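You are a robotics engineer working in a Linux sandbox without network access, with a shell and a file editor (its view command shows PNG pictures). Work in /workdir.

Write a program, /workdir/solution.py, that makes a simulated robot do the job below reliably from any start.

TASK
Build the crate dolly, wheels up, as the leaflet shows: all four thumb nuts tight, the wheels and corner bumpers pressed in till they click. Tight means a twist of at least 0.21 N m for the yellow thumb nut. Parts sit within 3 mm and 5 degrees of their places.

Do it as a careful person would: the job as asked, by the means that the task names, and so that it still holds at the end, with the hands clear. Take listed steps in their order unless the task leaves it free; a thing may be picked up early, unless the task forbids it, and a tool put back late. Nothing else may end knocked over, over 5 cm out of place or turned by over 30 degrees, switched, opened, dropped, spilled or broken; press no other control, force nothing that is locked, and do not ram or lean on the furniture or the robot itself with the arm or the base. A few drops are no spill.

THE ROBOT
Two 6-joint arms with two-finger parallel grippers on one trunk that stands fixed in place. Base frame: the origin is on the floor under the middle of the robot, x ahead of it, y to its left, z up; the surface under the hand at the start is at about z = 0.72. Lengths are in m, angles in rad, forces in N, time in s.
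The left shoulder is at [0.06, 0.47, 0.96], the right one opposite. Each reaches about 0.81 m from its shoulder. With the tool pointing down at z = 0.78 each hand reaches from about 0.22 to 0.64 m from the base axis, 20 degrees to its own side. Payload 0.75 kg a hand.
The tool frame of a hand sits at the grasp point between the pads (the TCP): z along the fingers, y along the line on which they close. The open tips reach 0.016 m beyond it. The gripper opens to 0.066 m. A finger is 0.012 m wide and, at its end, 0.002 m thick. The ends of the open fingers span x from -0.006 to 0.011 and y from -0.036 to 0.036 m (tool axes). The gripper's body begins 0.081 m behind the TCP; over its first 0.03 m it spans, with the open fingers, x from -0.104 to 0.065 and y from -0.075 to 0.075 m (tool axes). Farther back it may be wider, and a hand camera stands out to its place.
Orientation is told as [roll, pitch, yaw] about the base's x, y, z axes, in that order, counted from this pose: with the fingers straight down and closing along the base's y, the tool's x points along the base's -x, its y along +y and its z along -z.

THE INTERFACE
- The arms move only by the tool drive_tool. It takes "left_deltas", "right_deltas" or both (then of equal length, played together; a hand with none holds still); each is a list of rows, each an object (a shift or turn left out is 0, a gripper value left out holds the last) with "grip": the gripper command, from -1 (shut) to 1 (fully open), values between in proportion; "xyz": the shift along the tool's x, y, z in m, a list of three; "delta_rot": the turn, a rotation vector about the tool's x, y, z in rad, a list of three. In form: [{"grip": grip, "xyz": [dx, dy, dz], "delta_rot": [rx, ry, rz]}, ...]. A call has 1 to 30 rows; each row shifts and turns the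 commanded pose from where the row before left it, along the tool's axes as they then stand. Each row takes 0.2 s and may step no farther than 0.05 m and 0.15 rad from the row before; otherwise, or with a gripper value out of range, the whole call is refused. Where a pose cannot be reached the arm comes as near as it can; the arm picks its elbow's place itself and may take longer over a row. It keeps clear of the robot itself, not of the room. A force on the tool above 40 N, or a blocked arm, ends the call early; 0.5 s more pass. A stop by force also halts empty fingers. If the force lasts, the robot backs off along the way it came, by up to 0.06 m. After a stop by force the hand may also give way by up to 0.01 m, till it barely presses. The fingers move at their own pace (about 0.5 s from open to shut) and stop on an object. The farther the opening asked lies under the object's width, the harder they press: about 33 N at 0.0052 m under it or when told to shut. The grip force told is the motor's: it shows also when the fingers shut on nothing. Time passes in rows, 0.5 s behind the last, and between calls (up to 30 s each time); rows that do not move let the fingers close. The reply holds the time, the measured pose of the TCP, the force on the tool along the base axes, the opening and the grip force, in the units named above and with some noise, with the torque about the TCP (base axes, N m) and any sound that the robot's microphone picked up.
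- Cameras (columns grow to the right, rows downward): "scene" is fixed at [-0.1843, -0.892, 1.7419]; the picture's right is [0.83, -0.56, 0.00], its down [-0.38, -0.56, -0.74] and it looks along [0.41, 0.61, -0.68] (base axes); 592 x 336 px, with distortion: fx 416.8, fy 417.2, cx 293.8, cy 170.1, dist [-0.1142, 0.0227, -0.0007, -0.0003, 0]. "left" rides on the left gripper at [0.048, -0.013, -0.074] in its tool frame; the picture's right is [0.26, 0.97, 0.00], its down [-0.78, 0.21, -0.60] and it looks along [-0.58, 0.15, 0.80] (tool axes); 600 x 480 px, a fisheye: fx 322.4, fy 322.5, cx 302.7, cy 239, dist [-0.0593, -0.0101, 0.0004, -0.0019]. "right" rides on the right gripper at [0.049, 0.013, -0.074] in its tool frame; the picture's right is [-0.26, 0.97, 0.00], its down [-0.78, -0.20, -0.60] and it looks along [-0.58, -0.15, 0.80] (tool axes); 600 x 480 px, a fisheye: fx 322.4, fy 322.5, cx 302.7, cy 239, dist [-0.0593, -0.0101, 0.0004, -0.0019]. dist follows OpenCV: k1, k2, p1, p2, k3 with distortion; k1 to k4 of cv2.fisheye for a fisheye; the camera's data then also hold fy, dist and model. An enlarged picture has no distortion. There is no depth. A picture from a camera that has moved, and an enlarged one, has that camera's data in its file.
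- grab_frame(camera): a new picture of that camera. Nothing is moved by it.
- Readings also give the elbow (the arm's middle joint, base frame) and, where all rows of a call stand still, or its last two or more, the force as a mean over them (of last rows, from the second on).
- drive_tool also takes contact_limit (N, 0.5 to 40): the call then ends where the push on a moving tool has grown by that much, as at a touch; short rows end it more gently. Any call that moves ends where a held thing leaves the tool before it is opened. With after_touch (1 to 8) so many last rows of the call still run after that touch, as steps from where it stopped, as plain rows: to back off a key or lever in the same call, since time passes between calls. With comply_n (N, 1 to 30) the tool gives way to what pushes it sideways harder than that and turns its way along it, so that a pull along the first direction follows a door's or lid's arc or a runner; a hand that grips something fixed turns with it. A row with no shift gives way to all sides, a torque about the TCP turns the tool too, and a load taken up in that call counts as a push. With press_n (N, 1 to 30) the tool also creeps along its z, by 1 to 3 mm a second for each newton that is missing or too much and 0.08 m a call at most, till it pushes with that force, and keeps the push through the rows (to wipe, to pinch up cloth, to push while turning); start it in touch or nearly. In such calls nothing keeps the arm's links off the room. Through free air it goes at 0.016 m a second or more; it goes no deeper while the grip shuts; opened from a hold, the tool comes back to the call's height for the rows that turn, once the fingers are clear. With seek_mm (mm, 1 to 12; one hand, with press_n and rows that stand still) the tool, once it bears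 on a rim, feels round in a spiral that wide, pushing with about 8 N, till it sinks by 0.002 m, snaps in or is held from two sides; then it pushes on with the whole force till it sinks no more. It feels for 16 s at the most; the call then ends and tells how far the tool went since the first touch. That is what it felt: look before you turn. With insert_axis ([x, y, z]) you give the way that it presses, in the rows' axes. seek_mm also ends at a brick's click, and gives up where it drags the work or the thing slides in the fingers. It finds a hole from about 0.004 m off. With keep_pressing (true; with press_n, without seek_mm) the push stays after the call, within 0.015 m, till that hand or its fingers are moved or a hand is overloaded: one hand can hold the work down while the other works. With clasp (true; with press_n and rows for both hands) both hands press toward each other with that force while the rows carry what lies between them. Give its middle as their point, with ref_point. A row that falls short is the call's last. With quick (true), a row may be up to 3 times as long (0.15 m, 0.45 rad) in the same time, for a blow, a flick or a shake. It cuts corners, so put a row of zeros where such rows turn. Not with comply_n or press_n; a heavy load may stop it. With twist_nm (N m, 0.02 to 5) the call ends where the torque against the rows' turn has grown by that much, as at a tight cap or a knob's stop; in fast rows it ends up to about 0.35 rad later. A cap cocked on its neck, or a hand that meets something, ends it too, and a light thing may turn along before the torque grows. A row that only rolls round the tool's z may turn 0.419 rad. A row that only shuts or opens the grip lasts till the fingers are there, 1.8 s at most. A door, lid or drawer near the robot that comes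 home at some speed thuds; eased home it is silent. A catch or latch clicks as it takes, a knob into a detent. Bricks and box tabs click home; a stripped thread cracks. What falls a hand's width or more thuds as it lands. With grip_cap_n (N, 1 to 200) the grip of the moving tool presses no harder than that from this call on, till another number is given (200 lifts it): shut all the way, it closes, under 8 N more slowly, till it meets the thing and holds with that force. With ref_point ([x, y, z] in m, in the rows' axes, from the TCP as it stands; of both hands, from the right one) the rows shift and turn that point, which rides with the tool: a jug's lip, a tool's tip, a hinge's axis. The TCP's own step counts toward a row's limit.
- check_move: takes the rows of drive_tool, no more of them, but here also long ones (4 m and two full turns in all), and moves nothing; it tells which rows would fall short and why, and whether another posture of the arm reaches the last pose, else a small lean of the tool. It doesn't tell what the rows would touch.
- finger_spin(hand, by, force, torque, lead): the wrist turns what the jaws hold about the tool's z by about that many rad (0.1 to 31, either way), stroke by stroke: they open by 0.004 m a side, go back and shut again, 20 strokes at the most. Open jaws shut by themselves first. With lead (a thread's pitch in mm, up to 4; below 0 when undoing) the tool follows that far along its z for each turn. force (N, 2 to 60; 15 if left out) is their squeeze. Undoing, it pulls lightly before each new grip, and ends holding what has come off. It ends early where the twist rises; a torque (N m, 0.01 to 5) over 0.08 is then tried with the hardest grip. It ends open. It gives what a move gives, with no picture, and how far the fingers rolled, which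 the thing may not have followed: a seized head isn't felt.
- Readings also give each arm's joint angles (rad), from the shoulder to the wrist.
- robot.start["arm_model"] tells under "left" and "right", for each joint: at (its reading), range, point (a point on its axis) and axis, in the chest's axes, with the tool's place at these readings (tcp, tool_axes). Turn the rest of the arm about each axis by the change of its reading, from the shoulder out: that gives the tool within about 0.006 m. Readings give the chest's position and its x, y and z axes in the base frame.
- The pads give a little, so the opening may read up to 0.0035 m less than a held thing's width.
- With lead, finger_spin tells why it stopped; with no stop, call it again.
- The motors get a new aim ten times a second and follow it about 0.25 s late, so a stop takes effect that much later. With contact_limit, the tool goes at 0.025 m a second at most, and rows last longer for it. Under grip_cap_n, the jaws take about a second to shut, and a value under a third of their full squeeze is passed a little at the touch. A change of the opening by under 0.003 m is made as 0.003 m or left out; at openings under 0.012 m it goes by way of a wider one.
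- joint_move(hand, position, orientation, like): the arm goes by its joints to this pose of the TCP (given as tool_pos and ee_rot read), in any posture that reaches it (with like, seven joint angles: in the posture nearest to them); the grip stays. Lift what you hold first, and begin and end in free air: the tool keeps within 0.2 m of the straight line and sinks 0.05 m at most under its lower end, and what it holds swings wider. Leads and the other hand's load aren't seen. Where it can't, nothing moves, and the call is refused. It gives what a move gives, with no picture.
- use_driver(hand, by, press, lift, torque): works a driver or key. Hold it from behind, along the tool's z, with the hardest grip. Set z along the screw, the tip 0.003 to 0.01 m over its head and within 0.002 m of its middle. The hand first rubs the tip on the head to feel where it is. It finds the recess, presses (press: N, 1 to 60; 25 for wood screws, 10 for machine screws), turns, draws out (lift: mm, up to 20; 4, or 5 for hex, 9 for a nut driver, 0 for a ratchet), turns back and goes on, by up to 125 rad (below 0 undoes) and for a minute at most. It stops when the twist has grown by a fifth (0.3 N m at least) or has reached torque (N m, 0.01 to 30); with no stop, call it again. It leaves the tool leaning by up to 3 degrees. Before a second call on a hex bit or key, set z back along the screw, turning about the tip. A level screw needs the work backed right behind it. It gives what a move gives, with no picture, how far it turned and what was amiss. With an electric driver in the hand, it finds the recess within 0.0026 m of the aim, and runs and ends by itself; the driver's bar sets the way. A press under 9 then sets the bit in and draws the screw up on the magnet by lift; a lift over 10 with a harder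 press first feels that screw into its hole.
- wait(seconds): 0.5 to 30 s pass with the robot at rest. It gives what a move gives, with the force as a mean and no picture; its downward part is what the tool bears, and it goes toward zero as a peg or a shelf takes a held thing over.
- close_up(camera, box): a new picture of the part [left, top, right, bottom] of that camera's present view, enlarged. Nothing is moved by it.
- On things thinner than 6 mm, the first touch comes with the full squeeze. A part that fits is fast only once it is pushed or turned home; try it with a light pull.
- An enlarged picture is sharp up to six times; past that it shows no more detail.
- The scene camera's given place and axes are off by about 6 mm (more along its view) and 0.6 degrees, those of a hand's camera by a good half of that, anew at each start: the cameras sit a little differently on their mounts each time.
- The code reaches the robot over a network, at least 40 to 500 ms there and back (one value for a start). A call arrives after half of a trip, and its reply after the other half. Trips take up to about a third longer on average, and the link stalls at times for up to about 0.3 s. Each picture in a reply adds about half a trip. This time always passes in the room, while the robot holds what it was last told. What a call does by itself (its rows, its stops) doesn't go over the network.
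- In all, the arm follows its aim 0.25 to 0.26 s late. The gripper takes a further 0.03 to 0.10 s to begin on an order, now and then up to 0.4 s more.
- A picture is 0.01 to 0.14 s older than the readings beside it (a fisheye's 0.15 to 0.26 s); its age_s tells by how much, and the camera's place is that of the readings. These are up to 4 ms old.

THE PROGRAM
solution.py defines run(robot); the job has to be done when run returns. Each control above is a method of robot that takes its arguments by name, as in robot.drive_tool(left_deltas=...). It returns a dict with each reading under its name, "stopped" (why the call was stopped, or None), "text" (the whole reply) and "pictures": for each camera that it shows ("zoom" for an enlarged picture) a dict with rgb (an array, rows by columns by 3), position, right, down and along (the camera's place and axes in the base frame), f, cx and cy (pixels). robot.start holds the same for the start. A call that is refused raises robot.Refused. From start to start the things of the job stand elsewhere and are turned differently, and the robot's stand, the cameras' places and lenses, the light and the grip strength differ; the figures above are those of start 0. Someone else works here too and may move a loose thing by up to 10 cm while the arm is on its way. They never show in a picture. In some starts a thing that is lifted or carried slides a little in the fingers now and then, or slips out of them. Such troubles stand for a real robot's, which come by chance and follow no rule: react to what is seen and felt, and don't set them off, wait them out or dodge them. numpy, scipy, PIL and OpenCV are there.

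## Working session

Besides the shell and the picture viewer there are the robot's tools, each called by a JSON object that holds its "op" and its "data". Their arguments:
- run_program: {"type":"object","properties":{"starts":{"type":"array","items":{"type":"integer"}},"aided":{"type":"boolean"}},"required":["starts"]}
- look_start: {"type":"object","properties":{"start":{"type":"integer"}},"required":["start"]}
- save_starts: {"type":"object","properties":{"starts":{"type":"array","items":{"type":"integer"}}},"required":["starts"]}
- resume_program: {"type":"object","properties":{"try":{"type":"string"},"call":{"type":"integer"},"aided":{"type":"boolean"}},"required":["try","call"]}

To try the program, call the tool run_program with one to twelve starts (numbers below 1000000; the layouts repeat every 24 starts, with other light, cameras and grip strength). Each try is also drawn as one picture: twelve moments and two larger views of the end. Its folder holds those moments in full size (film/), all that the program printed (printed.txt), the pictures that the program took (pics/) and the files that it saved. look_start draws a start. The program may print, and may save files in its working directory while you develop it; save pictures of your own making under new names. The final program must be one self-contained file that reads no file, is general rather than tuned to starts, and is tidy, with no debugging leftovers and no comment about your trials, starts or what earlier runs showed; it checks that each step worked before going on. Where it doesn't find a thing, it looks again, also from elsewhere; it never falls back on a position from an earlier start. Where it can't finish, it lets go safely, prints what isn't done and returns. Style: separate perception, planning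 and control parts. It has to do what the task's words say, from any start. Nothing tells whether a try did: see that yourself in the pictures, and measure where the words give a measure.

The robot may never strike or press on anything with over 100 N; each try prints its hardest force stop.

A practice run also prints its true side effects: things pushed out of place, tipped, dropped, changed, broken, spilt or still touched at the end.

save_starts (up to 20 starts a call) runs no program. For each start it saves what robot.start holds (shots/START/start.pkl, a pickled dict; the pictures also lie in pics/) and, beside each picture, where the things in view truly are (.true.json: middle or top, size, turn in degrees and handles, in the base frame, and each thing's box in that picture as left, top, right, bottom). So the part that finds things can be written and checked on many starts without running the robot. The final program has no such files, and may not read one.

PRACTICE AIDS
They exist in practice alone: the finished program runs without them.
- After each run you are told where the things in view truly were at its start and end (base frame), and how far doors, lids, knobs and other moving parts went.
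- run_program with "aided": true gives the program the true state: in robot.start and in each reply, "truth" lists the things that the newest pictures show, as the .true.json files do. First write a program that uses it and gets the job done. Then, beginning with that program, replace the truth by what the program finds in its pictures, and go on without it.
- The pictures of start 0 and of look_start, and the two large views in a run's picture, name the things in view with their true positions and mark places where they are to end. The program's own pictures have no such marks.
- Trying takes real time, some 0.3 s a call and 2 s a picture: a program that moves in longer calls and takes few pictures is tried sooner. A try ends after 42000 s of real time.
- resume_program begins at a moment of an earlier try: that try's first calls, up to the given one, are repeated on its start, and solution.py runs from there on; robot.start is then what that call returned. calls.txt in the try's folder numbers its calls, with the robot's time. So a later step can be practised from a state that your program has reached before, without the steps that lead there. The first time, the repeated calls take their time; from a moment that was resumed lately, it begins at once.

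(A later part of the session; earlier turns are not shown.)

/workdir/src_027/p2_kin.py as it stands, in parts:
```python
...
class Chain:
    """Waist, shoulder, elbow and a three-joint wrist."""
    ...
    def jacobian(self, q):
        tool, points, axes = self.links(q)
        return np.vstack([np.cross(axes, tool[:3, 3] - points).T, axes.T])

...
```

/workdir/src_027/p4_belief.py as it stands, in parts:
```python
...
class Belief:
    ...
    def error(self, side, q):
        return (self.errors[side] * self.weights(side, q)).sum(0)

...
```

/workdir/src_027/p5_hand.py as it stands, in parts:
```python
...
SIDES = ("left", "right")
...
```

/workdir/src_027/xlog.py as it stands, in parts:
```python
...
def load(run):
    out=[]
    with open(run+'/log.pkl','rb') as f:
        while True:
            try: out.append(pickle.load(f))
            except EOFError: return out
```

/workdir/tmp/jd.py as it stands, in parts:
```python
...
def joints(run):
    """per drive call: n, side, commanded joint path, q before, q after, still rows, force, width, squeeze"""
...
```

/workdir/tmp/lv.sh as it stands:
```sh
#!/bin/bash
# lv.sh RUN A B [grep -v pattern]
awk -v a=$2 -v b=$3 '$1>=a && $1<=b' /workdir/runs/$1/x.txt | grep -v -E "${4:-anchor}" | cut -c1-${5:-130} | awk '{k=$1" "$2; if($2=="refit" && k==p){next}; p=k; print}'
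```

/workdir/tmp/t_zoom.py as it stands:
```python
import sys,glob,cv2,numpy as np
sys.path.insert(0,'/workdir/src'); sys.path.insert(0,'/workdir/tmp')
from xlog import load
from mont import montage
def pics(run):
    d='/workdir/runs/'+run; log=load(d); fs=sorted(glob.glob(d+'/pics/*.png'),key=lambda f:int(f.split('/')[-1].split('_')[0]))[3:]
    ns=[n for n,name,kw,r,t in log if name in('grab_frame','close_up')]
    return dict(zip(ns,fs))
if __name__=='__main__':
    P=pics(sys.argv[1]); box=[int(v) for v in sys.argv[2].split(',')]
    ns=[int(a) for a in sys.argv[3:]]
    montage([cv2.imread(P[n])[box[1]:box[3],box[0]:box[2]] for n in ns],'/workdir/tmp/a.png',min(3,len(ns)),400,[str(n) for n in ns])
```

```bash
cd /workdir; cat src/p8_plan.py | head -420
```

```text
from p7_room import *
from p5_hand import *
from collections import Counter, namedtuple
# ======================================================================
# Planning: poses and ways for the hands
# ======================================================================

HOVER = 45 * MM
LONGEST = 0.597
MOST_ROLL = {"brace": 0.65, "nut": 0.4}


def strain(chain, tools, slack=0.0):
    """How awkward each pose is for the arm; endless where the arm cannot take it."""
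    q, stretch = chain.solve(tools), chain.stretch(tools)
    lean = np.arccos(np.clip(-tools[..., 2, 2], -1, 1))
    cost = ((lean / (30 * DEG)) ** 2 + 0.5 * q[..., 3] ** 2 + 1.5 * ramp(stretch, 0.575, LONGEST)
            + ramp(stretch, 0.26, 0.18) + ramp(np.abs(q[..., 5]), 2.2, 2.9)
            + ramp(q[..., 4], 0.6, 0.3) + ramp(q[..., 4], 1.9, 2.1))
    hovering = np.linalg.norm(chain.wrist(tools) + HOVER * EZ, axis=-1)
    possible = (chain.allows(q, 0.06 - 12 * slack) & (np.maximum(stretch, hovering - 3 * MM) < LONGEST + slack)
                & (np.abs(q[..., 3]) < 1.7 + 25 * slack) & (lean < 66 * DEG + 25 * slack))
    return np.where(possible, cost, np.inf)


def pose_costs(hand, kind, tools, fingers, relief, slack=0.0):
    """The cost of coming straight down to each of these poses; the slack eases the limits."""
    level = np.abs(tools[..., 2, 1]) < MOST_ROLL.get(kind, 0.25) + 20 * slack
    costs = np.where(level, strain(hand.chain, tools, slack), np.inf)
    left = np.isfinite(costs)
    gaps = relief.gaps(tools[left], BODY_POINTS[hand.side], Relief.WIDE)
    costs[left] += np.where(gaps < 9 * MM - 1.5 * slack, np.inf, 2 * ramp(gaps, 22 * MM, 9 * MM))
    left = np.isfinite(costs)
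    costs[left] += relief.crowding(tools[left], fingers, 0.5 * MM - slack)
    return costs


def grip_costs(hand, kind, frame, relief, grips=None, slack=0.0, turns=SYMMETRIES):
    """For a part at this pose: the cost of each grip (rows) in each turn about the part (columns)."""
    grips = grips or GRIPS[kind]
    tools = frame @ turns[kind] @ np.array([grip.tool for grip in grips])[:, None]
    costs = np.empty(tools.shape[:2])
    for width in {grip.width for grip in grips}:
        rows = [k for k, grip in enumerate(grips) if grip.width == width]
        costs[rows] = pose_costs(hand, kind, tools[rows], grips[rows[0]].fingers, relief, slack)
    return costs + [[grip.cost] for grip in grips]


def place_costs(hand, kind, world, place, relief, grips=None, slack=0.0):
    """The grip costs at a seat or a spot; over a corner of the deck the camera sees most from the inner side."""
    costs = grip_costs(hand, kind, world.carrier_frame(place.carrier) @ place.local, relief, grips, slack)
    if kind == "bumper" and isinstance(place, Seat):
        costs += 0.8 * (1 + SYMMETRIES[kind][:, :2, 0] @ unit(np.sign(place.local[:2, 3])))
    return costs


def within_reach(chain, tool):
    """The pose, drawn towards the shoulder if it is too far out."""
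    return shifted(tool, -unit(chain.wrist(tool)) * max(0, chain.stretch(tool) - LONGEST - 3 * MM))


def hand_points(hand):
    """In the tool's axes: points on the hand and on what it holds."""
    load = [carry(hand.load.local, PART_POINTS[hand.load.kind])] if hand.load else []
    return np.vstack([finger_points(hand.width), BODY_POINTS[hand.side], *load])


def route(hand, start, goal, relief):
    """Poses that take the hand and its load from start to goal, no higher than they must be; or None."""
    chain = hand.chain
    first, last = chain.solve(start), chain.solve(goal)
    count = math.ceil(max(np.abs(last - first).max() / 0.11, np.linalg.norm(goal[:3, 3] - start[:3, 3]) / 0.03, 1))
    shares = np.linspace(0, 1, count + 1)
    points, margin = hand_points(hand), 28 * MM if hand.load and hand.load.kind == "brace" else 14 * MM
    for bow in (0, 0.06, 0.12, -0.06):
        tools = np.array([chain.forward(first + share * (last - first)) for share in shares])
        tools[:, :3, 3] = np.linspace(start[:3, 3], goal[:3, 3], count + 1)
        tools[:, 0, 3] -= bow * np.sin(math.pi * shares)
        lacks = np.maximum(margin - relief.gaps(tools, points, Relief.WIDE), 0)
        rises = [lacks[max(0, k - 2):k + 3].max() for k in range(count + 1)]
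        tools = [within_reach(chain, shifted(tool, rise * EZ)) for tool, rise in zip(tools, rises)]
        tools = [*line(start, tools[0], 0.02)[:-1], *tools, *line(tools[-1], goal, 0.015)]
        q = chain.solve(np.array(tools))
        if max(rises) < 0.16 and chain.allows(q, -0.05).all() and np.abs(np.diff(q, axis=0)).max() < 0.5:
            return tools


def viewpoint(hand, point, distance=0.24, swing=0.0):
    """A pose from which the hand's camera has the point in plain view; or None."""
    away = point - hand.chain.shoulder
    for pitch in range(0, 41, 10):
        tool = tool_pose((0.5 * math.atan2(away[1], away[0]) + swing) / DEG, pitch)
        tool[:3, 3] = point - tool[:3, :3] @ (distance * about_y(-20 * DEG)[:, 2] + hand.mount[:3, 3])
        if hand.chain.stretch(tool) < 0.59 and hand.chain.allows(hand.chain.solve(tool), 0.1):
            return tool


# ======================================================================
# Planning: where the deck stands while the hands work on it
# ======================================================================

BLOCK_EDGE = BLOCK_X + BLOCK_HALF[0]
HOME = tuple(DECK_HOME[:2, 3])
NEAR_STATION = 12 * MM
STATIONS = [(x * MM, y * MM) for x in (40, 18, -50, -72, -94, -135) for y in range(-55, 56, 11)]


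def lifted_deck(station, tilt):
    """On the mat: the deck's pose with its near edge raised."""
    return pose((station[0] + DECK_HALF[0], station[1], 0), about_y(tilt)) @ pose((-DECK_HALF[0], 0, DECK_THICKNESS))


def resting_deck(station):
    """On the mat: the deck lies flat, or with its near part on the braces' blocks, or wholly on them."""
    if station[0] < BLOCK_EDGE:
        return pose((*station, BLOCK_HEIGHT + SLAB))
    rise = (BLOCK_HEIGHT + SLAB - DECK_THICKNESS) * (station[0] - DECK_HALF[0] < BLOCK_EDGE)
    return lifted_deck(station, rise / (station[0] + DECK_HALF[0] - BLOCK_EDGE))


def clearances(points, start, end, extent):
    """How far the deck stays from these points of the mat, at each moment of its way between two stations."""
    offsets = points[:, None, :2] - np.linspace(start, end, 12)
    return np.maximum(extent[0] - offsets, offsets - extent[1]).max(-1).min(0)


def peg_hold(hand, pitch):
    """On the deck: the tool round the near peg on its side."""
    return tool_pose(0, pitch, (-PEG_X, math.copysign(PEG_Y, hand.chain.shoulder[1]), 2 * MM))


def clear_of_trunk(hand, tool):
    x, _, z = carry(tool, BODY_POINTS[hand.side]).T
    return np.maximum(x - TRUNK_FRONT, z - TRUNK_TOP).min() > 6 * MM


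def peg_pitch(hands, decks):
    """A pitch with which these hands can hold their pegs with the deck at these poses; or None."""
    for pitch in (8, 0, -8, -15, -22):
        tools = [(hand, deck @ peg_hold(hand, pitch)) for hand in hands for deck in decks]
        if all(clear_of_trunk(hand, tool) and strain(hand.chain, tool, 2 * MM) < np.inf for hand, tool in tools):
            return pitch


def unease(hands, seat, mat, station):
    """How hard the work on a seat is with the deck at this station."""
    if seat.is_handle:
        return 0.0 if distance(station, HOME) < NEAR_STATION else np.inf
    deck = mat @ resting_deck(station)
    tools = deck @ seat.local @ PLAIN_GRIPS[seat.kind]
    cost = min(strain(hand.chain, tools).min() + 1.5 * (seat.local[1, 3] * hand.chain.shoulder[1] < 0)
               for hand in hands.values())
    if seat.kind == "nut":
        tools = deck @ seat.local @ SPINNING_POSES
        cost = 0.5 * min(cost, 1.5) + min(strain(hand.chain, tools).min() for hand in hands.values())
    overhang = BLOCK_EDGE - station[0] - seat.local[0, 3]
    if overhang > 0.055:
        return np.inf if seat.kind in ("nut", "wheel") else cost + 0.4
    return 0.7 * cost + 0.3 * (overhang > 0.01) if seat.kind == "wheel" else cost


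# ======================================================================
# Planning: the next step of the job
# ======================================================================

Carry = namedtuple("Carry", "cost hand part grip turn seat spot")
Fasten = namedtuple("Fasten", "cost hand seat tool peg_pitch")
Nudge = namedtuple("Nudge", "cost hand part start end")
Shift = namedtuple("Shift", "station pitch")
Spot = namedtuple("Spot", "carrier local plain", defaults=[False])

PRESS_OPENINGS = {"wheel": 22 * MM, "bumper": 0.0}


def spinning_pose(yaw):
    """From the nut's underside: the pads round the nut, and the middle of the wrist on its axis."""
    return tool_pose(yaw, math.asin(TIP_MIDDLE / (Chain.HAND + TIP)) / DEG, (0, 0, 5.5 * MM))


def pressing_poses(kind):
    """From the part's origin, in the deck's axes: the fingertips' lowest corners on its top."""
    top = BUMPER_HEIGHT if kind == "bumper" else math.sqrt(WHEEL_RADIUS ** 2 - (PRESS_OPENINGS[kind] / 2) ** 2)
    yaws = range(0, 360, 10) if kind == "bumper" else [base + yaw for base in (0, 180) for yaw in range(-30, 31, 10)]
    tools = [(tool_pose(yaw, pitch, (0, 0, top)), pitch) for yaw in yaws for pitch in range(-24, 49, 6)]
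    return np.array([shifted(tool, -4.9 * MM * np.sign(pitch) * tool[:3, 0]) for tool, pitch in tools])


def make_spots(kind):
    """Places where a part may be put down for a while; the plain ones lie in a grid on the mat."""
    if kind == "brace":
        return ([Spot("deck", pose(millimetres((-12, y, 4)))) for y in (-90, -65, -40, 0, 40, 65, 90)]
                + [Spot("deck", pose(millimetres((-116, 0, 0))))]
                + [Spot("mat", pose(millimetres((0, y, 0)), about_z(math.pi / 2))) for y in (-385, -245, 245, 385)])
    spots = [Spot("mat", pose((x * MM, y * MM, AXLE_REACH * (kind == "wheel")), about_z(yaw * DEG)), True)
             for x in range(-140, 141, 40) for y in range(-385, 386, 55)
             for yaw in range(0, 360, 45 if kind == "fork" else 360)]
    if kind == "wheel":
        spots += [Spot("mat", pose((*middle, WHEEL_RADIUS), about_z(math.pi / 2) @ Z_TO_X)) for middle in CHOCKS]
        return spots + [Spot("deck", pose((-14 * MM, y * MM, WHEEL_RADIUS), Z_TO_X)) for y in (-60, -20, 20, 60)]
    if kind == "fork":
        return spots + [Spot("deck", pose(millimetres((-14, y, 4)), about_z(yaw)))
                        for y in (-100, -50, 0, 50, 100) for yaw in (0, math.pi)]
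    return spots + [Spot("deck", pose(millimetres((-109, y, 0)))) for y in (-75, -25, 25, 75)]


def side_spots(kind, radius):
    """Places where a round part may stand on its rim, halfway through being turned over."""
    return [Spot("mat", pose((x * MM, y * MM, radius), about_z(yaw * DEG) @ Z_TO_X) @ pose(-MIDDLES[kind]), True)
            for x in (-110, -30, 50) for y in range(-385, 386, 55) for yaw in range(0, 360, 45)]


SPOTS = {kind: make_spots(kind) for kind in KINDS}
SIDE_SPOTS = {"nut": side_spots("nut", 14.7 * MM), "bumper": side_spots("bumper", 18 * MM)}
SPINNING_POSES = np.array([spinning_pose(yaw) for yaw in range(0, 360, 30)])
PRESSING_POSES = {kind: pressing_poses(kind) for kind in PRESS_OPENINGS}


def cheapest(steps):
    return min((step for step in steps if step and step.cost < np.inf), key=lambda step: step.cost, default=None)


class Planner:
    """Chooses each step anew from the state of the world; what has failed before costs more."""

    EXTRA_CARRY, SKEWED, EASY, HOPELESS = 3.5, 5.0, 1.8, 16.0
    MOST_REGRIPS, MOST_NUDGES = 4, 14

    def __init__(self, hands, world):
        self.hands, self.world = hands, world
        self.failures = Counter()
        self.target, self.nudges, self.impasses, self.may_improvise = None, 0, 0, False

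    @property
    def slack(self):
        return min(self.impasses, 3) * MM

    def relent(self):
        """With no step in sight: forgive what has failed, and allow grips with less room."""
        self.impasses += 1
        self.may_improvise = self.impasses > 1
        self.failures.clear()
        self.world.absent.clear()
        for part in self.world.loose():
            part.regrips = 0

    def blame(self, step):
        if isinstance(step, Carry):
            row = GRIPS[step.part.kind].index(step.grip)
            self.failures.update([(step.part, row), (step.part, row, step.turn), (step.seat, row)])
        elif isinstance(step, Fasten):
            self.failures[step.seat, step.hand] += 1
        elif isinstance(step, Shift):
            self.failures[step.station,] += 1
            self.target = None

    @property
    def station(self):
        return tuple((inverse(self.world.mat) @ self.world.deck)[:2, 3])

    def pick_costs(self, hand, part, relief):
        costs = grip_costs(hand, part.kind, self.world.frame(part), relief, slack=self.slack, turns=PICK_TURNS)
        costs[:, len(SYMMETRIES[part.kind]):] += self.SKEWED
        for key, count in self.failures.items():
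            if key[0] is part:
                costs[key[1:]] += count
        return costs

    def seat_costs(self, hand, seat, relief):
        """The cost of each grip at this seat; far seats go first, as parts on the near ones would be in the way."""
        costs = place_costs(hand, seat.kind, self.world, seat, relief, slack=self.slack).min(1)
        costs += (seat.local[0, 3] < 0) * (3 if seat.kind == "wheel" else 1)
        return costs + [self.failures[seat, row] for row in range(len(costs))]

    def carry(self, hand, part, picks, puts, seat=None, spot=None):
        picks = picks[:, :len(SYMMETRIES["brace"])] if seat and seat.kind == "brace" else picks
        totals = picks.min(1) + puts
        best = totals.argmin()
        return Carry(totals[best] + 2 * ramp(part.score, 0.7, 0.4), hand, part, GRIPS[part.kind][best],
                     picks[best].argmin(), seat, spot)

    def free_spots(self, kind, spots, relief, way):
        """Of these spots, those with room for such a part, off this way of the deck."""
        def cost(spot):
            points = carry(spot.local, PART_POINTS[kind])[:, :2]
            if spot.carrier == "deck":
                return max(0, (np.abs(points) - DECK_HALF).max()) / (30 * MM)
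            fits = (np.abs(points) < MAT_HALF - 4 * MM).all() and clearances(points, *way, extent).min() > 25 * MM
            return 1.0 * (spot.plain and kind == "wheel") if fits else np.inf

        extent, points = self.extent(), PART_POINTS[kind]
        spots = [spot for spot in spots if cost(spot) < np.inf]
        frames = np.array([self.world.carrier_frame(spot.carrier) @ spot.local for spot in spots]).reshape(-1, 4, 4)
        costs = relief.crowding(frames, points, (-3 if kind == "wheel" else -0.7) * MM) + [*map(cost, spots)]
        costs += 4 * (relief.gaps(frames, points, Relief.WIDE) < -5 * MM) * [spot.carrier == "mat" for spot in spots]
        return [(spot, frame, cost) for spot, frame, cost in zip(spots, frames, costs) if cost < np.inf]

    def put_down(self, part, relief, onward, way):
        """The best carry to a free spot, counting what comes after; or else a step that turns the part over."""
        if part.kind == "fork" and part.local[2, 2] < 0.5:
            return self.tip_over(part, relief)
        return (self.carry_to_spot(part, SPOTS[part.kind], 48 if part.kind == "fork" else 12, relief, onward, way)
                or self.carry_to_spot(part, SIDE_SPOTS.get(part.kind, ()), 64, relief, onward, way))

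    def carry_to_spot(self, part, spots, count, relief, onward, way):
        spots, steps, known = self.free_spots(part.kind, spots, relief, way), [], {}
        for hand in self.hands.values():
            picks = self.pick_costs(hand, part, relief)
            for k in self.promising(hand, spots, count) if picks.min() < np.inf else ():
                spot, frame, crowding = spots[k]
                if k not in known:
                    known[k] = {h: grip_costs(h, part.kind, frame, relief).min(1) for h in self.hands.values()}
                steps.append(self.carry(hand, part, picks, known[k][hand] + crowding + onward(known[k]), spot=spot))
        return cheapest(steps)

    def promising(self, hand, spots, count):
        """The special spots, and of the plain ones some in easy reach of this hand and some between the hands."""
        places = np.array([frame[:2, 3] for _, frame, _ in spots]).reshape(-1, 2)
        crowding = 0.1 * np.array([cost for _, _, cost in spots])
        reaches = {h: np.linalg.norm(places - h.chain.shoulder[:2], axis=1) for h in self.hands.values()}
        return {*(k for k, (spot, _, _) in enumerate(spots) if not spot.plain),
                *np.argsort(np.abs(reaches[hand] - 0.42) + crowding)[:count],
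                *np.argsort(np.max(list(reaches.values()), axis=0) + crowding)[:count // 2]}

    def nudge(self, part, relief, pushes):
        """The best of these pushes with the shut fingers, each given by its cost, its point and its way."""
        steps, crowded = [], Relief(self.world)
        for cost, point, way in pushes if self.nudges < self.MOST_NUDGES else ():
            tips = point + np.outer((-9 * MM, 22 * MM), unit(way * (1, 1, 0)))
            tools = np.array([[tool_pose(yaw, pitch, end) for end in tips]
                              for yaw in range(0, 360, 20) for pitch in range(0, 41, 10)])
            for hand in self.hands.values():
                costs = pose_costs(hand, part.kind, tools, finger_points(0), relief).sum(1)
                costs += 5 * (crowded.gaps(tools[:, 0], finger_points(0), Relief.TIGHT) < 0)
                start, end = inverse(self.world.frame(part)) @ tools[costs.argmin()]
                steps.append(Nudge(2 * self.EXTRA_CARRY + cost + costs.min(), hand, part, start, end))
        return cheapest(steps)

    def tip_over(self, fork, relief):
        """A push that tips a fork over which lies on its side or on its cheeks."""
        frame = self.world.frame(fork)
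        if abs(frame[2, 0]) > 0.7:
            pushes = [((math.copysign(9.3, frame[2, 0]), -32, 3), -frame[:3, 2])]
        else:
            pushes = [((16.3 * side, -10, 7), -side * frame[:3, 0]) for side in (1, -1)]
        return self.nudge(fork, relief, [(0, carry(frame, millimetres(point)), way) for point, way in pushes])

    def shove(self, part):
        """A push on the top of a part that takes it towards more room on the mat."""
        relief, points = Relief(self.world, [part]), carry(self.world.frame(part), PART_POINTS[part.kind])
        level = points[:, 2].max() - min(0.45 * np.ptp(points[:, 2]), 14 * MM)
        top, pushes = points[points[:, 2] > level], []
        middle = np.r_[top[:, :2].mean(0), level]
        for way in circle(1, 0, 12):
            moved = points + 22 * MM * way
            cost = -relief.gaps(np.eye(4), moved, Relief.ROOMY) / (3 * MM) + 5 * (1 - self.world.over_mat(moved).mean())
            pushes.append((cost, middle + ((top - middle) @ way).min() * way, way))
        return self.nudge(part, relief, pushes)

    def spot_for_load(self, hand):
        """The nearest spot at which the hand can put down what it holds, as it holds it; or None."""
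        relief, part = Relief(self.world), hand.load
        grips = [Grip(inverse(part.local), hand.width)]
        for spots in (SPOTS[part.kind], SIDE_SPOTS.get(part.kind, ())):
            step = cheapest(Carry(grip_costs(hand, part.kind, frame, relief, grips).min() + crowding
                                  + 5 * distance(frame[:3, 3], hand.tool[:3, 3]), hand, part, grips[0], 0, None, spot)
                            for spot, frame, crowding in self.free_spots(part.kind, spots, relief, (self.station,) * 2))
            if step:
                return step

    def put_away(self, part, way):
        def onward(costs):
            return 0.5 * min(cost.min() for cost in costs.values()) if part.kind != "brace" else 0

        return self.put_down(part, Relief(self.world, [part]), onward, way)

    def robbery(self, part, seat):
        """The cost of taking a part across the deck from a side that needs it."""
        side = np.sign(part.local[1, 3])
        needed = sum(other.kind == part.kind and not other.part and other.local[1, 3] * side > 0
                     for other in self.world.seats)
        spare = sum(other.local[1, 3] * side > 0 for other in self.world.loose(part.kind)) - needed
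        return 1.5 * self.EXTRA_CARRY * (part.carrier == "mat" and seat.local[1, 3] * side < 0 and spare < 1)

    def bring(self, parts, seats):
        """The best carry of one of these parts towards one of these seats: straight there, or by way of a new grip."""
        options = []
        for part in parts:
            relief = Relief(self.world, [part])
            puts = {hand: {seat: self.seat_costs(hand, seat, relief) for seat in seats} for hand in self.hands.values()}
            steps = []
            for hand in self.hands.values():
                picks = self.pick_costs(hand, part, relief)
                steps += [self.carry(hand, part, picks, costs + self.robbery(part, seat), seat)
                          for seat, costs in puts[hand].items()]
            onward = {hand: np.min([costs + self.robbery(part, seat) for seat, costs in puts[hand].items()], axis=0)
                      for hand in puts}
            options.append((part, relief, onward, cheapest(steps)))
        direct = cheapest(option[3] for option in options)
        if direct and direct.cost < 2 * self.EXTRA_CARRY:
            return direct
        return cheapest([direct] + [self.put_down(
            part, relief, lambda costs: self.EXTRA_CARRY + min((costs[h] + puts[h]).min() for h in puts),
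            (self.station,) * 2) for part, relief, puts, _ in options if part.regrips < self.MOST_REGRIPS])

    def spin(self, hand, seat):
        """Turning a nut, best with the other hand on a peg that is far enough from it."""
        costs = strain(hand.chain, self.world.deck @ seat.local @ SPINNING_POSES)
        apart = seat.local[1, 3] * hand.chain.shoulder[1] > 0
        pitch = peg_pitch([hand.other], [self.world.deck]) if apart and self.failures[seat, hand] < 2 else None
        return Fasten(costs.min() + (pitch is None) + self.failures[seat, hand], hand, seat, None, pitch)

    def press(self, hand, seat):
        """Pressing a part home, best so that the push does not load the weak joint of the forearm."""
        poses, fingers = PRESSING_POSES[seat.kind], finger_points(PRESS_OPENINGS[seat.kind])
        tools = self.world.deck @ pose(seat.local[:3, 3]) @ poses
        costs = pose_costs(hand, seat.kind, tools, fingers, Relief(self.world, [seat.part]))
        for k in np.flatnonzero(np.isfinite(costs)):
            costs[k] += (hand.chain.jacobian(hand.chain.solve(tools[k]))[2, 3] / 0.015) ** 2
        return Fasten(costs.min() + self.failures[seat, hand], hand, seat, poses[costs.argmin()], None)
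```

```bash
cd /workdir/tmp; cat jd.py; cat jd3.py; python3 jd3.py 033_start125 right 940 965
```

```text
import sys,glob,pickle,os
sys.path.insert(0,'/workdir/src')
from p5_hand import *
from xlog import load
np.set_printoptions(precision=1,suppress=True,linewidth=220)
def joints(run):
    """per drive call: n, side, commanded joint path, q before, q after, still rows, force, width, squeeze"""
    cache='/workdir/runs/%s/jd.pkl'%run
    if os.path.exists(cache): return pickle.load(open(cache,'rb'))
    out=[]; L=list(load('/workdir/runs/'+run)); st=L[0][3]
    ch={s:Chain(np.array(st['chest position'])+st['arm_model'][s]['point'][1]) for s in SIDES}
    cmd={s:read_pose(st,s) for s in SIDES}; q={s:ch[s].solve(cmd[s]) for s in SIDES}
    for n,name,kw,r,t in L[1:]:
        if name=='grab_frame': continue
        for s in SIDES:
            after=ch[s].solve(read_pose(r,s))
            if name=='joint_move' and kw['hand']==s:
                cmd[s]=pose(kw['position'],Rotation.from_euler('xyz',kw['orientation']).as_matrix()@DOWN)
            rows=kw.get(s+'_deltas')
            if rows:
                path=[ch[s].solve(cmd[s])]
                for x in rows:
                    cmd[s]=cmd[s]@pose(x.get('xyz',(0,0,0)),turn(np.array(x.get('delta_rot',(0,0,0)),float)))
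                    path.append(ch[s].solve(cmd[s]))
                out.append(dict(n=n,side=s,path=np.array(path),q0=q[s],q1=after,F=np.array(r[s+'_contact_force']),M=np.array(r[s+'_torque']),w=r[s+'_width'],sq=r[s+'_finger_force'],grip=any('grip' in x for x in rows),odd=bool(r['stopped']) or 'seek_mm' in kw,chain=ch[s].shoulder))
            q[s]=after
    pickle.dump(out,open(cache,'wb')); return out
def model(e):
    ch=Chain(e['chain']); loads=ch.loads(e['q1'])
    return Hand.SAG[0]+Hand.SAG[1]*loads, Hand.BAND[0]+Hand.BAND[1]*np.abs(loads)
if __name__=='__main__':
    run,side,a,b=sys.argv[1],sys.argv[2],int(sys.argv[3]),int(sys.argv[4])
    for e in joints(run):
        if e['side']==side and a<=e['n']<=b:
            sag,band=model(e)
            print(e['n'],len(e['path'])-1,'dc',(e['path'][-1]-e['path'][0])[:5]*1000,'dq',(e['q1']-e['q0'])[:5]*1000,'c-q-sag',((e['path'][-1]-e['q1']-sag)*1000)[:5],'band',band[1:3]*1000)
from jd import *
K=np.array([43, 265, 227, 10.4, 37, 10.4])
def parts(e):
    ch=Chain(e['chain']); J=ch.jacobian(e['q1']); tau=-J.T@np.r_[e['F'],e['M']]; sag,band=model(e)
    return J,tau,e['path'][-1]-e['q1']-sag,sag
if __name__=='__main__':
    run,side,a,b=sys.argv[1],sys.argv[2],int(sys.argv[3]),int(sys.argv[4])
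    for e in joints(run):
        if e['side']==side and a<=e['n']<=b:
            J,tau,err,sag=parts(e); i=[1,2,4]; rad=np.array([math.cos(e['q1'][0]),math.sin(e['q1'][0]),0])
            x=J@(err+sag); dx=J@(e['path'][-1]-e['path'][0])
            print(e['n'],'%2d'%(len(e['path'])-1),'dc',(e['path'][-1]-e['path'][0])[i]*1000,'dq',(e['q1']-e['q0'])[i]*1000,'err',err[i]*1000,'tau',tau[i].round(2).tolist(),'tau/K',(tau/K)[i]*1000,'x r,z',np.array([x[:3]@rad,x[2]])*1000,'bend %.2f'%(e['q1'][2]-.1974))
940  2 dc [ 4.5 -7.1  4.1] dq [ 22.8 -32.9  20.2] err [  4.5  23.2 -15.1] tau [-1.11, -2.47, -2.61] tau/K [ -4.2 -10.9 -70.7] x r,z [3.2 9.2] bend 0.30
941  2 dc [-30.8   6.3  -2.7] dq [ 2. -7.  5.] err [-28.3  36.5 -22.8] tau [1.42, 3.91, 4.37] tau/K [  5.3  17.2 118.2] x r,z [ 7.6 24.7] bend 0.29
942  1 dc [0. 0. 0.] dq [-15.6  31.  -15.6] err [-12.7   5.5  -7.2] tau [-4.65, -5.06, -3.59] tau/K [-17.5 -22.3 -97. ] x r,z [ 8.9 24.5] bend 0.32
943 15 dc [12.6  3.1  1.6] dq [  8.4 -13.9   2.9] err [-8.6 22.4 -8.5] tau [-1.59, -2.33, -2.04] tau/K [ -6.  -10.3 -55. ] x r,z [ 4.4 17.1] bend 0.31
944  3 dc [ 3.  -2.7 -3.5] dq [ -3.8  13.4 -14.1] err [-1.7  6.4  2.1] tau [1.45, 2.85, 2.78] tau/K [ 5.5 12.6 75.1] x r,z [ 4.9 17.8] bend 0.32
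945  2 dc [-18.5  -8.8   7.4] dq [ -5.2 -16.2  17.6] err [-15.   13.7  -8.1] tau [-2.61, -2.12, -1.03] tau/K [ -9.9  -9.3 -27.9] x r,z [ 7.3 23.5] bend 0.30
946  2 dc [31.3  1.9 -1.2] dq [  2.3  24.3 -21. ] err [13.9 -8.7 11.7] tau [1.52, 1.98, 1.54] tau/K [ 5.7  8.7 41.7] x r,z [ 3.8 12.9] bend 0.33
947  2 dc [-0.9 -8.2  9.2] dq [  5.1 -29.4  25.6] err [ 8.  12.5 -4.7] tau [-2.07, -3.82, -3.75] tau/K [  -7.8  -16.8 -101.4] x r,z [ 3.  10.2] bend 0.30
948 15 dc [-10.1  11.9  -0.4] dq [  6.7 -13.6  13.6] err [ -8.7  38.  -18.8] tau [1.33, 1.58, 1.19] tau/K [ 5.   7.  32.2] x r,z [ 2.8 12.5] bend 0.29
950  2 dc [-14.1  -3.9 -14.2] dq [-2.6 -5.3 -7.3] err [-20.2  39.4 -25.7] tau [-0.21, 0.54, 0.82] tau/K [-0.8  2.4 22.3] x r,z [ 5.8 19.1] bend 0.28
951  2 dc [ 0.9  5.3 -5.3] dq [ 7.4 -6.2 -3. ] err [-26.7  50.8 -28. ] tau [1.63, 3.2, 3.29] tau/K [ 6.1 14.1 88.8] x r,z [ 4.9 19.6] bend 0.27
952  2 dc [-2.8  7.1 -3.5] dq [-0.8 15.5 -8.8] err [-28.7  42.3 -22.7] tau [1.69, 3.91, 4.19] tau/K [  6.4  17.2 113.1] x r,z [ 6.2 23.2] bend 0.29
953  2 dc [-2.8  0.   1.5] dq [-5.3  9.7 -4.4] err [-26.2  32.7 -16.9] tau [-2.5, -1.13, 0.25] tau/K [-9.4 -5.   6.9] x r,z [ 6.8 24.6] bend 0.30
954  1 dc [0. 0. 0.] dq [ 2.4 -5.9  3.5] err [-28.5  38.5 -20.3] tau [0.84, 1.39, 1.37] tau/K [ 3.2  6.1 37.1] x r,z [ 6.6 24.3] bend 0.29
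955 15 dc [23.6 -5.   8.6] dq [ -5.9  12.3 -14.4] err [ 1.  21.2  2.7] tau [-1.48, -2.25, -1.94] tau/K [ -5.6  -9.9 -52.4] x r,z [ 0.7 12. ] bend 0.31
956  3 dc [-10.2   3.6 -16.6] dq [ 6.  -3.7 -1.5] err [-15.3  28.5 -12.5] tau [1.66, 3.12, 3.06] tau/K [ 6.3 13.8 82.7] x r,z [ 5.1 19.4] bend 0.30
957  2 dc [ 16.2 -17.5  20.9] dq [-6.7 16.  -3.8] err [ 7.6 -5.1 12.2] tau [0.15, 0.45, 0.59] tau/K [ 0.6  2.  16. ] x r,z [ 4.  15.7] bend 0.32
958  2 dc [-2.  -5.   7.4] dq [  2.  -57.4  44.1] err [  3.7  47.4 -24.5] tau [2.58, 1.13, -0.3] tau/K [ 9.7  5.  -8.2] x r,z [-0.3  2.5] bend 0.26
959  2 dc [ -0.1  28.2 -16.2] dq [  7.1  44.3 -28.7] err [ -3.6  31.2 -12. ] tau [5.46, 5.37, 3.55] tau/K [20.6 23.6 96. ] x r,z [ 2.2 11.5] bend 0.30
960  2 dc [-31.5 -17.5   9.6] dq [-10.6  -8.2   6.3] err [-24.4  21.9  -8.7] tau [1.71, 4.17, 4.51] tau/K [  6.5  18.4 122. ] x r,z [ 7.3 26.8] bend 0.30
961 15 dc [30.1  1.5 -0.9] dq [ 7.6 10.5 -5.3] err [-1.9 12.9 -4.3] tau [-2.25, -3.02, -2.51] tau/K [ -8.5 -13.3 -67.9] x r,z [ 4.7 16. ] bend 0.31
963  2 dc [ 28.  -61.4  26.7] dq [ -9.2 -58.1  26.9] err [35.3  9.6 -4.4] tau [-1.34, -5.37, -6.74] tau/K [  -5.   -23.6 -182.2] x r,z [-1.1 -5. ] bend 0.25
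964  2 dc [ 4.3 11.  -7.4] dq [  9.3 -27.9  16.7] err [ 30.3  48.5 -28.5] tau [2.16, 2.31, 1.79] tau/K [ 8.1 10.2 48.3] x r,z [ -3.8 -13.7] bend 0.22
```

```bash
cd /workdir; cat src/p4_belief.py; cat src/p2_kin.py; cd tmp; python3 - <<'E'
from off import *
job=pickle.load(open('/workdir/runs/033_start125/s0967.pkl','rb'))
b=job.rig.belief
print({k:(v if not isinstance(v,np.ndarray) or v.size<30 else v.shape) for k,v in b.__dict__.items() if k not in('frames','chains')})
E
```

```text
from p0_base import *
from p2_kin import *
from p1b_kit import *
from p3_view import *
# ======================================================================
# Perception: where the hands, the mat and the deck truly are
# ======================================================================

class Belief:
    """A Kalman filter over the errors of both arms' readings and the poses of the mat and deck.

    An arm's error is an offset of each joint, a give in proportion to its load,
    and a small rest that is forgotten as the joint moves on.
    """

    OFFSET = np.array([15, 15, 25, 25, 30, 25]) * 1e-3
    GIVE = np.array([0, 15, 15, 15, 15, 0]) * 1e-3
    REST = np.array([1.5, 1.5, 2, 2.5, 2.5, 2.5]) * 1e-3
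    MEMORY = 0.4
    NUDGE = np.array([0.5, 0.5, 0.1, 0.3, 0.5, 2]) * 1e-3
    BLUR = np.array([0.15, 0.15, 0.15, 0.6, 0.6, 0.6]) * 1e-3

    def __init__(self, chains):
        self.chains = chains
        self.slots = {"left": slice(0, 18), "right": slice(18, 36), "mat": slice(36, 42), "deck": slice(42, 48)}
        self.errors = {side: np.zeros((3, 6)) for side in chains}
        self.angles = {}
        self.frames = {}
        self.covariance = np.diag(np.r_[np.tile(np.r_[self.OFFSET, self.GIVE, self.REST], 2), np.zeros(12)] ** 2)

    def weights(self, side, q):
        return np.array([np.ones(6), self.chains[side].loads(q), np.ones(6)])

    def error(self, side, q):
        return (self.errors[side] * self.weights(side, q)).sum(0)

    def true_tool(self, side, q):
        return self.chains[side].forward(q + self.error(side, q))

    def reading_for(self, side, tool):
        """The joint readings at which the tool truly has this pose."""
        q = self.chains[side].solve(tool)
        return q - self.error(side, q)

    def follow(self, side, q):
        """Forget the rest of the error as far as the arm has moved."""
        kept = np.exp(-np.linalg.norm(q - self.angles.get(side, q)) / self.MEMORY)
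        self.angles[side] = q
        rest = np.arange(48)[self.slots[side]][12:]
        self.errors[side][2] *= kept
        self.covariance[rest] *= kept
        self.covariance[:, rest] *= kept
        self.covariance[rest, rest] += (1 - kept ** 2) * self.REST ** 2

    def place(self, name, frame, spread):
        slot = self.slots[name]
        self.frames[name] = frame
        self.covariance[slot] = self.covariance[:, slot] = 0
        self.loosen(name, spread)

    def loosen(self, name, spread):
        slot = self.slots[name]
        self.covariance[slot, slot] += np.diag(np.square(spread))

    def loosen_about(self, name, pivot, angle):
        """The thing may have turned about an upright axis through the pivot."""
        twist = angle * np.r_[np.cross(EZ, self.frames[name][:3, 3] - pivot), EZ]
        self.covariance[self.slots[name], self.slots[name]] += np.outer(twist, twist)

    def tie(self, name, leader, shares):
        """Make a thing's pose as unsure as that of another, and wrong in the same way."""
        own, other = self.slots[name], self.slots[leader]
        common = np.diag(shares) @ self.covariance[other, other]
        self.covariance[own, own] += common
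        self.covariance[own, other] = self.covariance[other, own] = common

    def rates(self, side, name, pivot):
        """How the thing seems to move about the pivot, to the hand's camera, with each unknown."""
        q = self.angles[side]
        _, points, axes = self.chains[side].links(q)
        joints = np.vstack([np.cross(axes, pivot - points).T, axes.T])
        rates = np.zeros((6, 48))
        rates[:, self.slots[side]] = -np.hstack([joints * w for w in self.weights(side, q)])
        if name:
            own = np.eye(6)
            own[:3, 3:] = np.cross(np.eye(3), pivot - self.frames[name][:3, 3]).T
            rates[:, self.slots[name]] = own
        return rates

    def doubted(self, side, name, doubt):
        """The covariance, widened for an arm that has jumped or a deck that has been nudged."""
        extra = np.zeros(48)
        extra[self.slots[side]][12:] = self.REST
        extra[self.slots["deck"]] = self.NUDGE * (name == "deck")
        return self.covariance + np.diag(np.square(doubt * extra))

    def spread(self, side, name, pivot, doubt=0):
        rates = self.rates(side, name, pivot)
        return rates @ self.doubted(side, name, doubt) @ rates.T + np.diag(self.BLUR ** 2)

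    def learn(self, side, name, fit):
        """Take in what a fit tells, with as much doubt as its surprise calls for."""
        def likelihood(doubt):
            prior = self.spread(side, name, fit.pivot, doubt)
            mix = np.eye(6) + fit.information @ prior
            return fit.evidence @ prior @ np.linalg.solve(mix, fit.evidence) - np.linalg.slogdet(mix)[1]

        doubt = max((0, 1, 2, 4, 8), key=lambda d: likelihood(d) - 3 * math.log2(1 + d))
        rates = self.rates(side, name, fit.pivot)
        mix = np.eye(6) + fit.information @ self.spread(side, name, fit.pivot, doubt)
        self.covariance = self.doubted(side, name, doubt)
        gain = self.covariance @ rates.T @ np.linalg.inv(mix)
        step = gain @ fit.evidence
        self.covariance -= gain @ fit.information @ rates @ self.covariance
        self.covariance = (self.covariance + self.covariance.T) / 2
        for key in self.errors:
            self.errors[key] += step[self.slots[key]].reshape(3, 6)
        for key in self.frames:
            self.frames[key] = twisted(self.frames[key], step[self.slots[key]])
        return doubt
from p0_base import *
# ======================================================================
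# Kinematics of one arm
# ======================================================================

DOWN = np.diag([-1.0, 1.0, -1.0])


def about_y(angle):
    c, s = math.cos(angle), math.sin(angle)
    return np.array([[c, 0, s], [0, 1, 0], [-s, 0, c]])


def about_z(angle):
    c, s = math.cos(angle), math.sin(angle)
    return np.array([[c, -s, 0], [s, c, 0], [0, 0, 1]])


class Chain:
    """Waist, shoulder, elbow and a three-joint wrist."""

    UPPER, FORE, HAND, CRANK = 0.3059, 0.3000, 0.1997, 0.1974
    LOW = np.array([-3.0, -1.75, 0.25, -3.0, 0.2, -3.0])
    HIGH = np.array([3.0, 1.22, 3.0, 3.0, 2.17, 3.0])

    def __init__(self, shoulder):
        self.shoulder = np.array(shoulder, float)

    def links(self, q):
        """The tool's pose, and a point on each joint's axis with that axis."""
        waist = about_z(q[0])
        fore = waist @ about_y(q[1] + q[2])
        rolled = fore @ about_z(q[3])
        tool = rolled @ about_y(q[4]) @ about_z(q[5])
        elbow = self.shoulder + self.UPPER * (waist @ about_y(q[1] + self.CRANK))[:, 2]
        wrist = elbow + self.FORE * fore[:, 2]
        points = np.array([self.shoulder, self.shoulder, elbow, wrist, wrist, wrist])
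        axes = np.array([EZ, waist[:, 1], waist[:, 1], fore[:, 2], rolled[:, 1], tool[:, 2]])
        return pose(wrist + self.HAND * tool[:, 2], tool), points, axes

    def forward(self, q):
        return self.links(q)[0]

    def jacobian(self, q):
        tool, points, axes = self.links(q)
        return np.vstack([np.cross(axes, tool[:3, 3] - points).T, axes.T])

    def loads(self, q):
        """Each joint's load from the weight of the arm, as a share of what it bears held out level."""
        tool, points, axes = self.links(q)
        hand = points[3] + 0.1 * tool[:3, 2]
        moments = np.zeros((6, 3))
        moments[1:5] = hand - points[1:5]
        moments[1:3] += 0.8 * ((points[2] + points[3]) / 2 - points[1:3])
        moments[1] += 0.8 * 0.7 * (points[2] - points[1])
        return (np.cross(moments, -EZ) * axes).sum(1) / (1, 1.24, 0.52, 0.1, 0.1, 1)

    def wrist(self, tools):
        return tools[..., :3, 3] - self.HAND * tools[..., :3, 2] - self.shoulder

    def stretch(self, tools):
        """How far the wrist is from the shoulder."""
        return np.linalg.norm(self.wrist(tools), axis=-1)

    def solve(self, tools):
        """The joint angles for a pose or an array of poses, elbow up; out of reach, those of the straight arm."""
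        x, y, z = np.moveaxis(self.wrist(tools), -1, 0)
        bend = (x * x + y * y + z * z - self.UPPER ** 2 - self.FORE ** 2) / (2 * self.UPPER * self.FORE)
        bend = np.arccos(np.clip(bend, -1, 1))
        lift = np.arctan2(np.hypot(x, y), z) - np.arctan2(
            self.FORE * np.sin(bend), self.UPPER + self.FORE * np.cos(bend))
        waist = np.arctan2(y, x)
        c, s, cw, sw = np.cos(lift + bend), np.sin(lift + bend), np.cos(waist), np.sin(waist)
        fore = np.stack([cw * c, sw * c, -s, -sw, cw, 0 * c, cw * s, sw * s, c], -1)
        rest = fore.reshape(*np.shape(x), 3, 3) @ tools[..., :3, :3]
        return np.stack([waist, lift - self.CRANK, bend + self.CRANK,
                         np.arctan2(rest[..., 1, 2], rest[..., 0, 2]),
                         np.arccos(np.clip(rest[..., 2, 2], -1, 1)),
                         np.arctan2(rest[..., 2, 1], -rest[..., 2, 0])], -1)

    def allows(self, q, margin=0.0):
        return np.all((q > self.LOW + margin) & (q < self.HIGH - margin), axis=-1)
{'slots': {'left': slice(0, 18, None), 'right': slice(18, 36, None), 'mat': slice(36, 42, None), 'deck': slice(42, 48, None)}, 'errors': {'left': array([[-0., -0.,  0.,  0.,  0., -0.],
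       [ 0.,  0., -0., -0., -0.,  0.],
       [-0., -0., -0.,  0.,  0.,  0.]]), 'right': array([[ 0., -0.,  0., -0.,  0.,  0.],
       [ 0.,  0., -0., -0.,  0.,  0.],
       [-0., -0.,  0.,  0.,  0.,  0.]])}, 'angles': {'left': array([-0.9,  0.5,  1.8,  0.1,  0.8, -1. ]), 'right': array([ 0.7,  1.2,  0.4,  0.1,  1.5, -2.7])}, 'covariance': (48, 48)}
```

```bash
cd /workdir/tmp; cat > t_bend.py <<'E'
from off import *
from jd import joints
np.set_printoptions(precision=1,suppress=True,linewidth=220)
rows=[]; errs=[]
for d in sorted(glob.glob('/workdir/runs/%s_*'%sys.argv[1])):
    run=d.split('/')[-1]
    job=pickle.load(open(sorted(glob.glob(d+'/s[0-9]*.pkl'))[-1],'rb'))
    q=np.array([0.6,1.1,0.55,0,1.5,0])
    errs+=[job.rig.belief.error(s,q)[2] for s in SIDES]
    for e in joints(run):
        if len(e['path'])==3 and not e['odd'] and not e['grip']:
            J=Chain(e['chain']).jacobian(e['q1']); dc=J@(e['path'][-1]-e['path'][0]); dq=J@(e['q1']-e['q0'])
            if np.linalg.norm(dc[3:])<0.06: rows.append((e['q1'][2]-.1974,np.linalg.norm(dq[:3])*1000,np.linalg.norm(e['F']),int(run[9:])))
rows=np.array(rows); print(np.sort(np.array(errs)*1000).round(0))
b=[0,.3,.33,.36,.4,.45,.5,.6,.8,1.2,3]
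for lo,hi in zip(b,b[1:]):
    r=rows[(rows[:,0]>lo)&(rows[:,0]<=hi)]
    if len(r): print(lo,hi,len(r),'move',np.percentile(r[:,1],[50,90,99,100]),'F',np.percentile(r[:,2],[50,90,100]),sorted(set(r[:,3].astype(int)))[:14] if hi<=.4 else '')
E
python3 t_bend.py 033;  python3 t_bend.py '02[456]'
```

```text
[-21. -19. -14. -13. -11.  -9.  -9.  -9.  -6.  -5.  -5.  -4.  -3.  -3.  -1.  -1.  -1.   4.   4.   5.   5.   5.  11.  12.]
0 0.3 10 move [ 5.1 17.2 23.8 24.5] F [19.2 25.  35.9] [np.int64(125)]
0.3 0.33 6 move [ 6.1 13.6 17.9 18.4] F [ 8.2 16.8 19.3] [np.int64(125)]
0.33 0.36 15 move [ 4.7 12.1 15.2 15.7] F [13.4 27.1 28.6] [np.int64(121), np.int64(125)]
0.36 0.4 13 move [2.  5.6 7.7 7.9] F [19.5 24.5 26. ] [np.int64(121), np.int64(125)]
0.4 0.45 33 move [ 3.1  7.4 11.8 13.2] F [17.1 21.7 24.9] 
0.45 0.5 80 move [2.6 6.3 8.6 8.7] F [16.6 21.4 25.6] 
0.5 0.6 328 move [ 2.4  5.8 12.4 16.5] F [13.9 21.9 26.3] 
0.6 0.8 824 move [ 2.1  5.1 10.5 15.5] F [13.  20.2 26.1] 
0.8 1.2 1145 move [ 1.9  4.9 15.2 18.8] F [ 9.5 16.8 27.2] 
1.2 3 1545 move [ 1.8  4.7 15.4 17.9] F [ 6.5 13.  25.1] 
[-22. -22. -20. -19. -19. -19. -19. -19. -16. -14. -13. -12. -12. -11. -11. -11. -10. -10. -10. -10. -10. -10.  -9.  -9.  -8.  -7.  -6.  -6.  -6.  -5.  -5.  -4.  -4.  -4.  -4.  -4.  -3.  -3.  -3.  -3.  -3.  -2.  -2.
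  -1.  -1.  -0.  -0.   0.   0.   1.   1.   2.   3.   4.   5.   5.   6.   6.   6.   7.   7.   7.   7.   8.   9.  10.  10.  12.  12.  13.  16.  17.]
0 0.3 2 move [1.2 1.5 1.6 1.6] F [16.4 19.7 20.5] [np.int64(97), np.int64(107)]
0.3 0.33 3 move [3.3 4.6 4.8 4.9] F [21.5 24.6 25.4] [np.int64(94), np.int64(97)]
0.33 0.36 23 move [ 2.1  3.6 10.1 11.3] F [19.9 22.6 27.7] [np.int64(94), np.int64(97), np.int64(106), np.int64(107), np.int64(115), np.int64(118)]
0.36 0.4 92 move [ 2.9  6.2 12.7 18.6] F [16.4 25.6 27.7] [np.int64(94), np.int64(97), np.int64(102), np.int64(106), np.int64(107), np.int64(110), np.int64(115), np.int64(118)]
0.4 0.45 224 move [ 2.5  6.3 11.8 17.1] F [17.  24.3 28.8] 
0.45 0.5 229 move [ 2.7  6.   9.4 12.8] F [16.5 23.5 29.3] 
0.5 0.6 820 move [ 2.4  5.8 12.  19.8] F [15.2 22.6 31.2] 
0.6 0.8 2605 move [ 2.3  5.4 12.5 19.8] F [12.7 20.1 29.6] 
0.8 1.2 2879 move [ 2.1  5.1 15.5 18.7] F [10.  17.2 30.3] 
1.2 3 4671 move [ 1.9  4.6 15.4 19.4] F [ 6.7 12.6 34.4] 
```

```bash
cd /workdir/tmp; bash lv.sh 033_start125 903 963 'anchor mat|refit' 150; python3 jd3.py 033_start125 right 904 940 | cut -c1-200 | awk '{print $1,$2,$(NF-5),$(NF-4),$(NF-3),$(NF-2),$(NF-1),$NF}' | tr '\n' '|'
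```

```text
903   anchor deck 0.48 1594 [ 0.7  0.5 -0.7 -0.4  6.8  0.5] doubt 1
903   verify nut far right [0.4 8.6 4.2]
908   on nut 28.30 [-1.1  0.8 -1.  -3.8  0.2  1.5]
909   free 2.70 [-1.2 -2.   0.8 -7.4  7.  -2.7] [-6.8 -5.4  2.8] 0.04
912   anchor deck 0.50 1530 [ 2.3  1.1 -1.   1.4  5.8  4.2] 
912   verify nut far right [0.2 8.2 2.7]
916   on nut 28.30 [-0.6  0.8  1.1  2.6 -2.8  5.8]
917   free 2.70 [-0.6 -1.8  3.2 -3.7 -1.  -8. ] [16.6 14.   3.8] 0.12
921   anchor deck 0.50 1472 [ 1.5  1.2 -0.6  2.   2.7  3.3] 
921   verify nut far right [0.4 7.1 4. ]
928   on nut 28.60 [-4.1  0.  -7.2 -7.6 14.1  2.3]
928   BAD GRIP
932   anchor deck 0.55 1429 [ 0.4  0.8 -0.3  2.5 -0.3  1.7] 
932   verify nut far right [0.3 7.2 2.8]
933   on nut 28.60 [-0.3  1.4  0.3 -2.1  2.2  0.8]
934   free 2.70 [-0.8 -1.3  2.5 -2.8  4.  -6.4] [-5.8 -4.1  3.4] 0.04
938   anchor deck 0.51 1417 [ 2.   1.5 -0.8  5.   0.6  7.4] 
938   verify nut far right [0.6 6.3 4.8]
942   on nut 28.90 [ 1.5  1.4  1.7  3.5 -5.3  4.3]
943   free 2.70 [ 0.8 -0.1  2.9  0.5 -2.1 -8.8] [-9.4 -6.4  0.4] 0.06
949   anchor deck 0.51 1426 [ 0.9  1.5  0.4  0.1 -8.5  4.9] 
949   verify nut far right [0.6 5.4 6.7]
954   on nut 28.60 [-0.5  1.1  2.2  2.6 -0.6  0.1]
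955   free 2.70 [ -0.2  -2.    2.3  -2.4   9.6 -13.1] [-9.  -7.5  0.4] 0.06
962   anchor deck 0.50 1388 [ 2.   2.2 -0.4  1.  -2.4  7.3] 
962   verify nut far right [0.6 4.1 8.4]
904 5 r,z [3.2 9. ] bend 0.43|905 2 r,z [ 5.5 19.7] bend 0.43|906 2 r,z [ 9.3 29.7] bend 0.45|907 2 x r,z [3.1 9.7] bend 0.43|908 1 x r,z [3.1 9.9] bend 0.43|909 15 x r,z [-1.3 5.5] bend 0.43|910 3 r,z [ 5.7 18.6] bend 0.44|911 15 r,z [ 5.9 20.9] bend 0.43|913 2 x r,z [4.4 7.9] bend 0.42|914 2 x r,z [3.5 8.6] bend 0.39|915 2 x r,z [3.6 9.3] bend 0.39|916 1 x r,z [3.4 9.4] bend 0.37|917 15 x r,z [-0.6 6.6] bend 0.36|918 3 r,z [ 4.6 15.4] bend 0.36|919 2 r,z [ 6.1 24.9] bend 0.36|920 15 r,z [ 6.7 23.8] bend 0.39|922 2 x r,z [2.5 8.9] bend 0.35|923 2 [ 7.3 26. ] bend 0.35|924 2 r,z [ 5.9 19.6] bend 0.33|925 2 x r,z [1.6 8.7] bend 0.35|926 2 r,z [ 7.8 25.7] bend 0.36|927 2 [ 5.6 20. ] bend 0.34|928 1 r,z [ 5.6 19.5] bend 0.34|929 3 r,z [ 4.3 15.7] bend 0.35|930 2 x r,z [0.3 5.6] bend 0.36|931 1 r,z [0.5 6. ] bend 0.36|933 1 x r,z [0.9 6.5] bend 0.37|934 15 x r,z [-1.3 5.3] bend 0.33|935 3 r,z [ 3.8 14.5] bend 0.34|936 2 r,z [ 5.5 20.6] bend 0.33|937 15 r,z [ 6.3 22.8] bend 0.34|939 2 x r,z [2.8 6.1] bend 0.33|940 2 x r,z [3.2 9.2] bend 0.30|
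```

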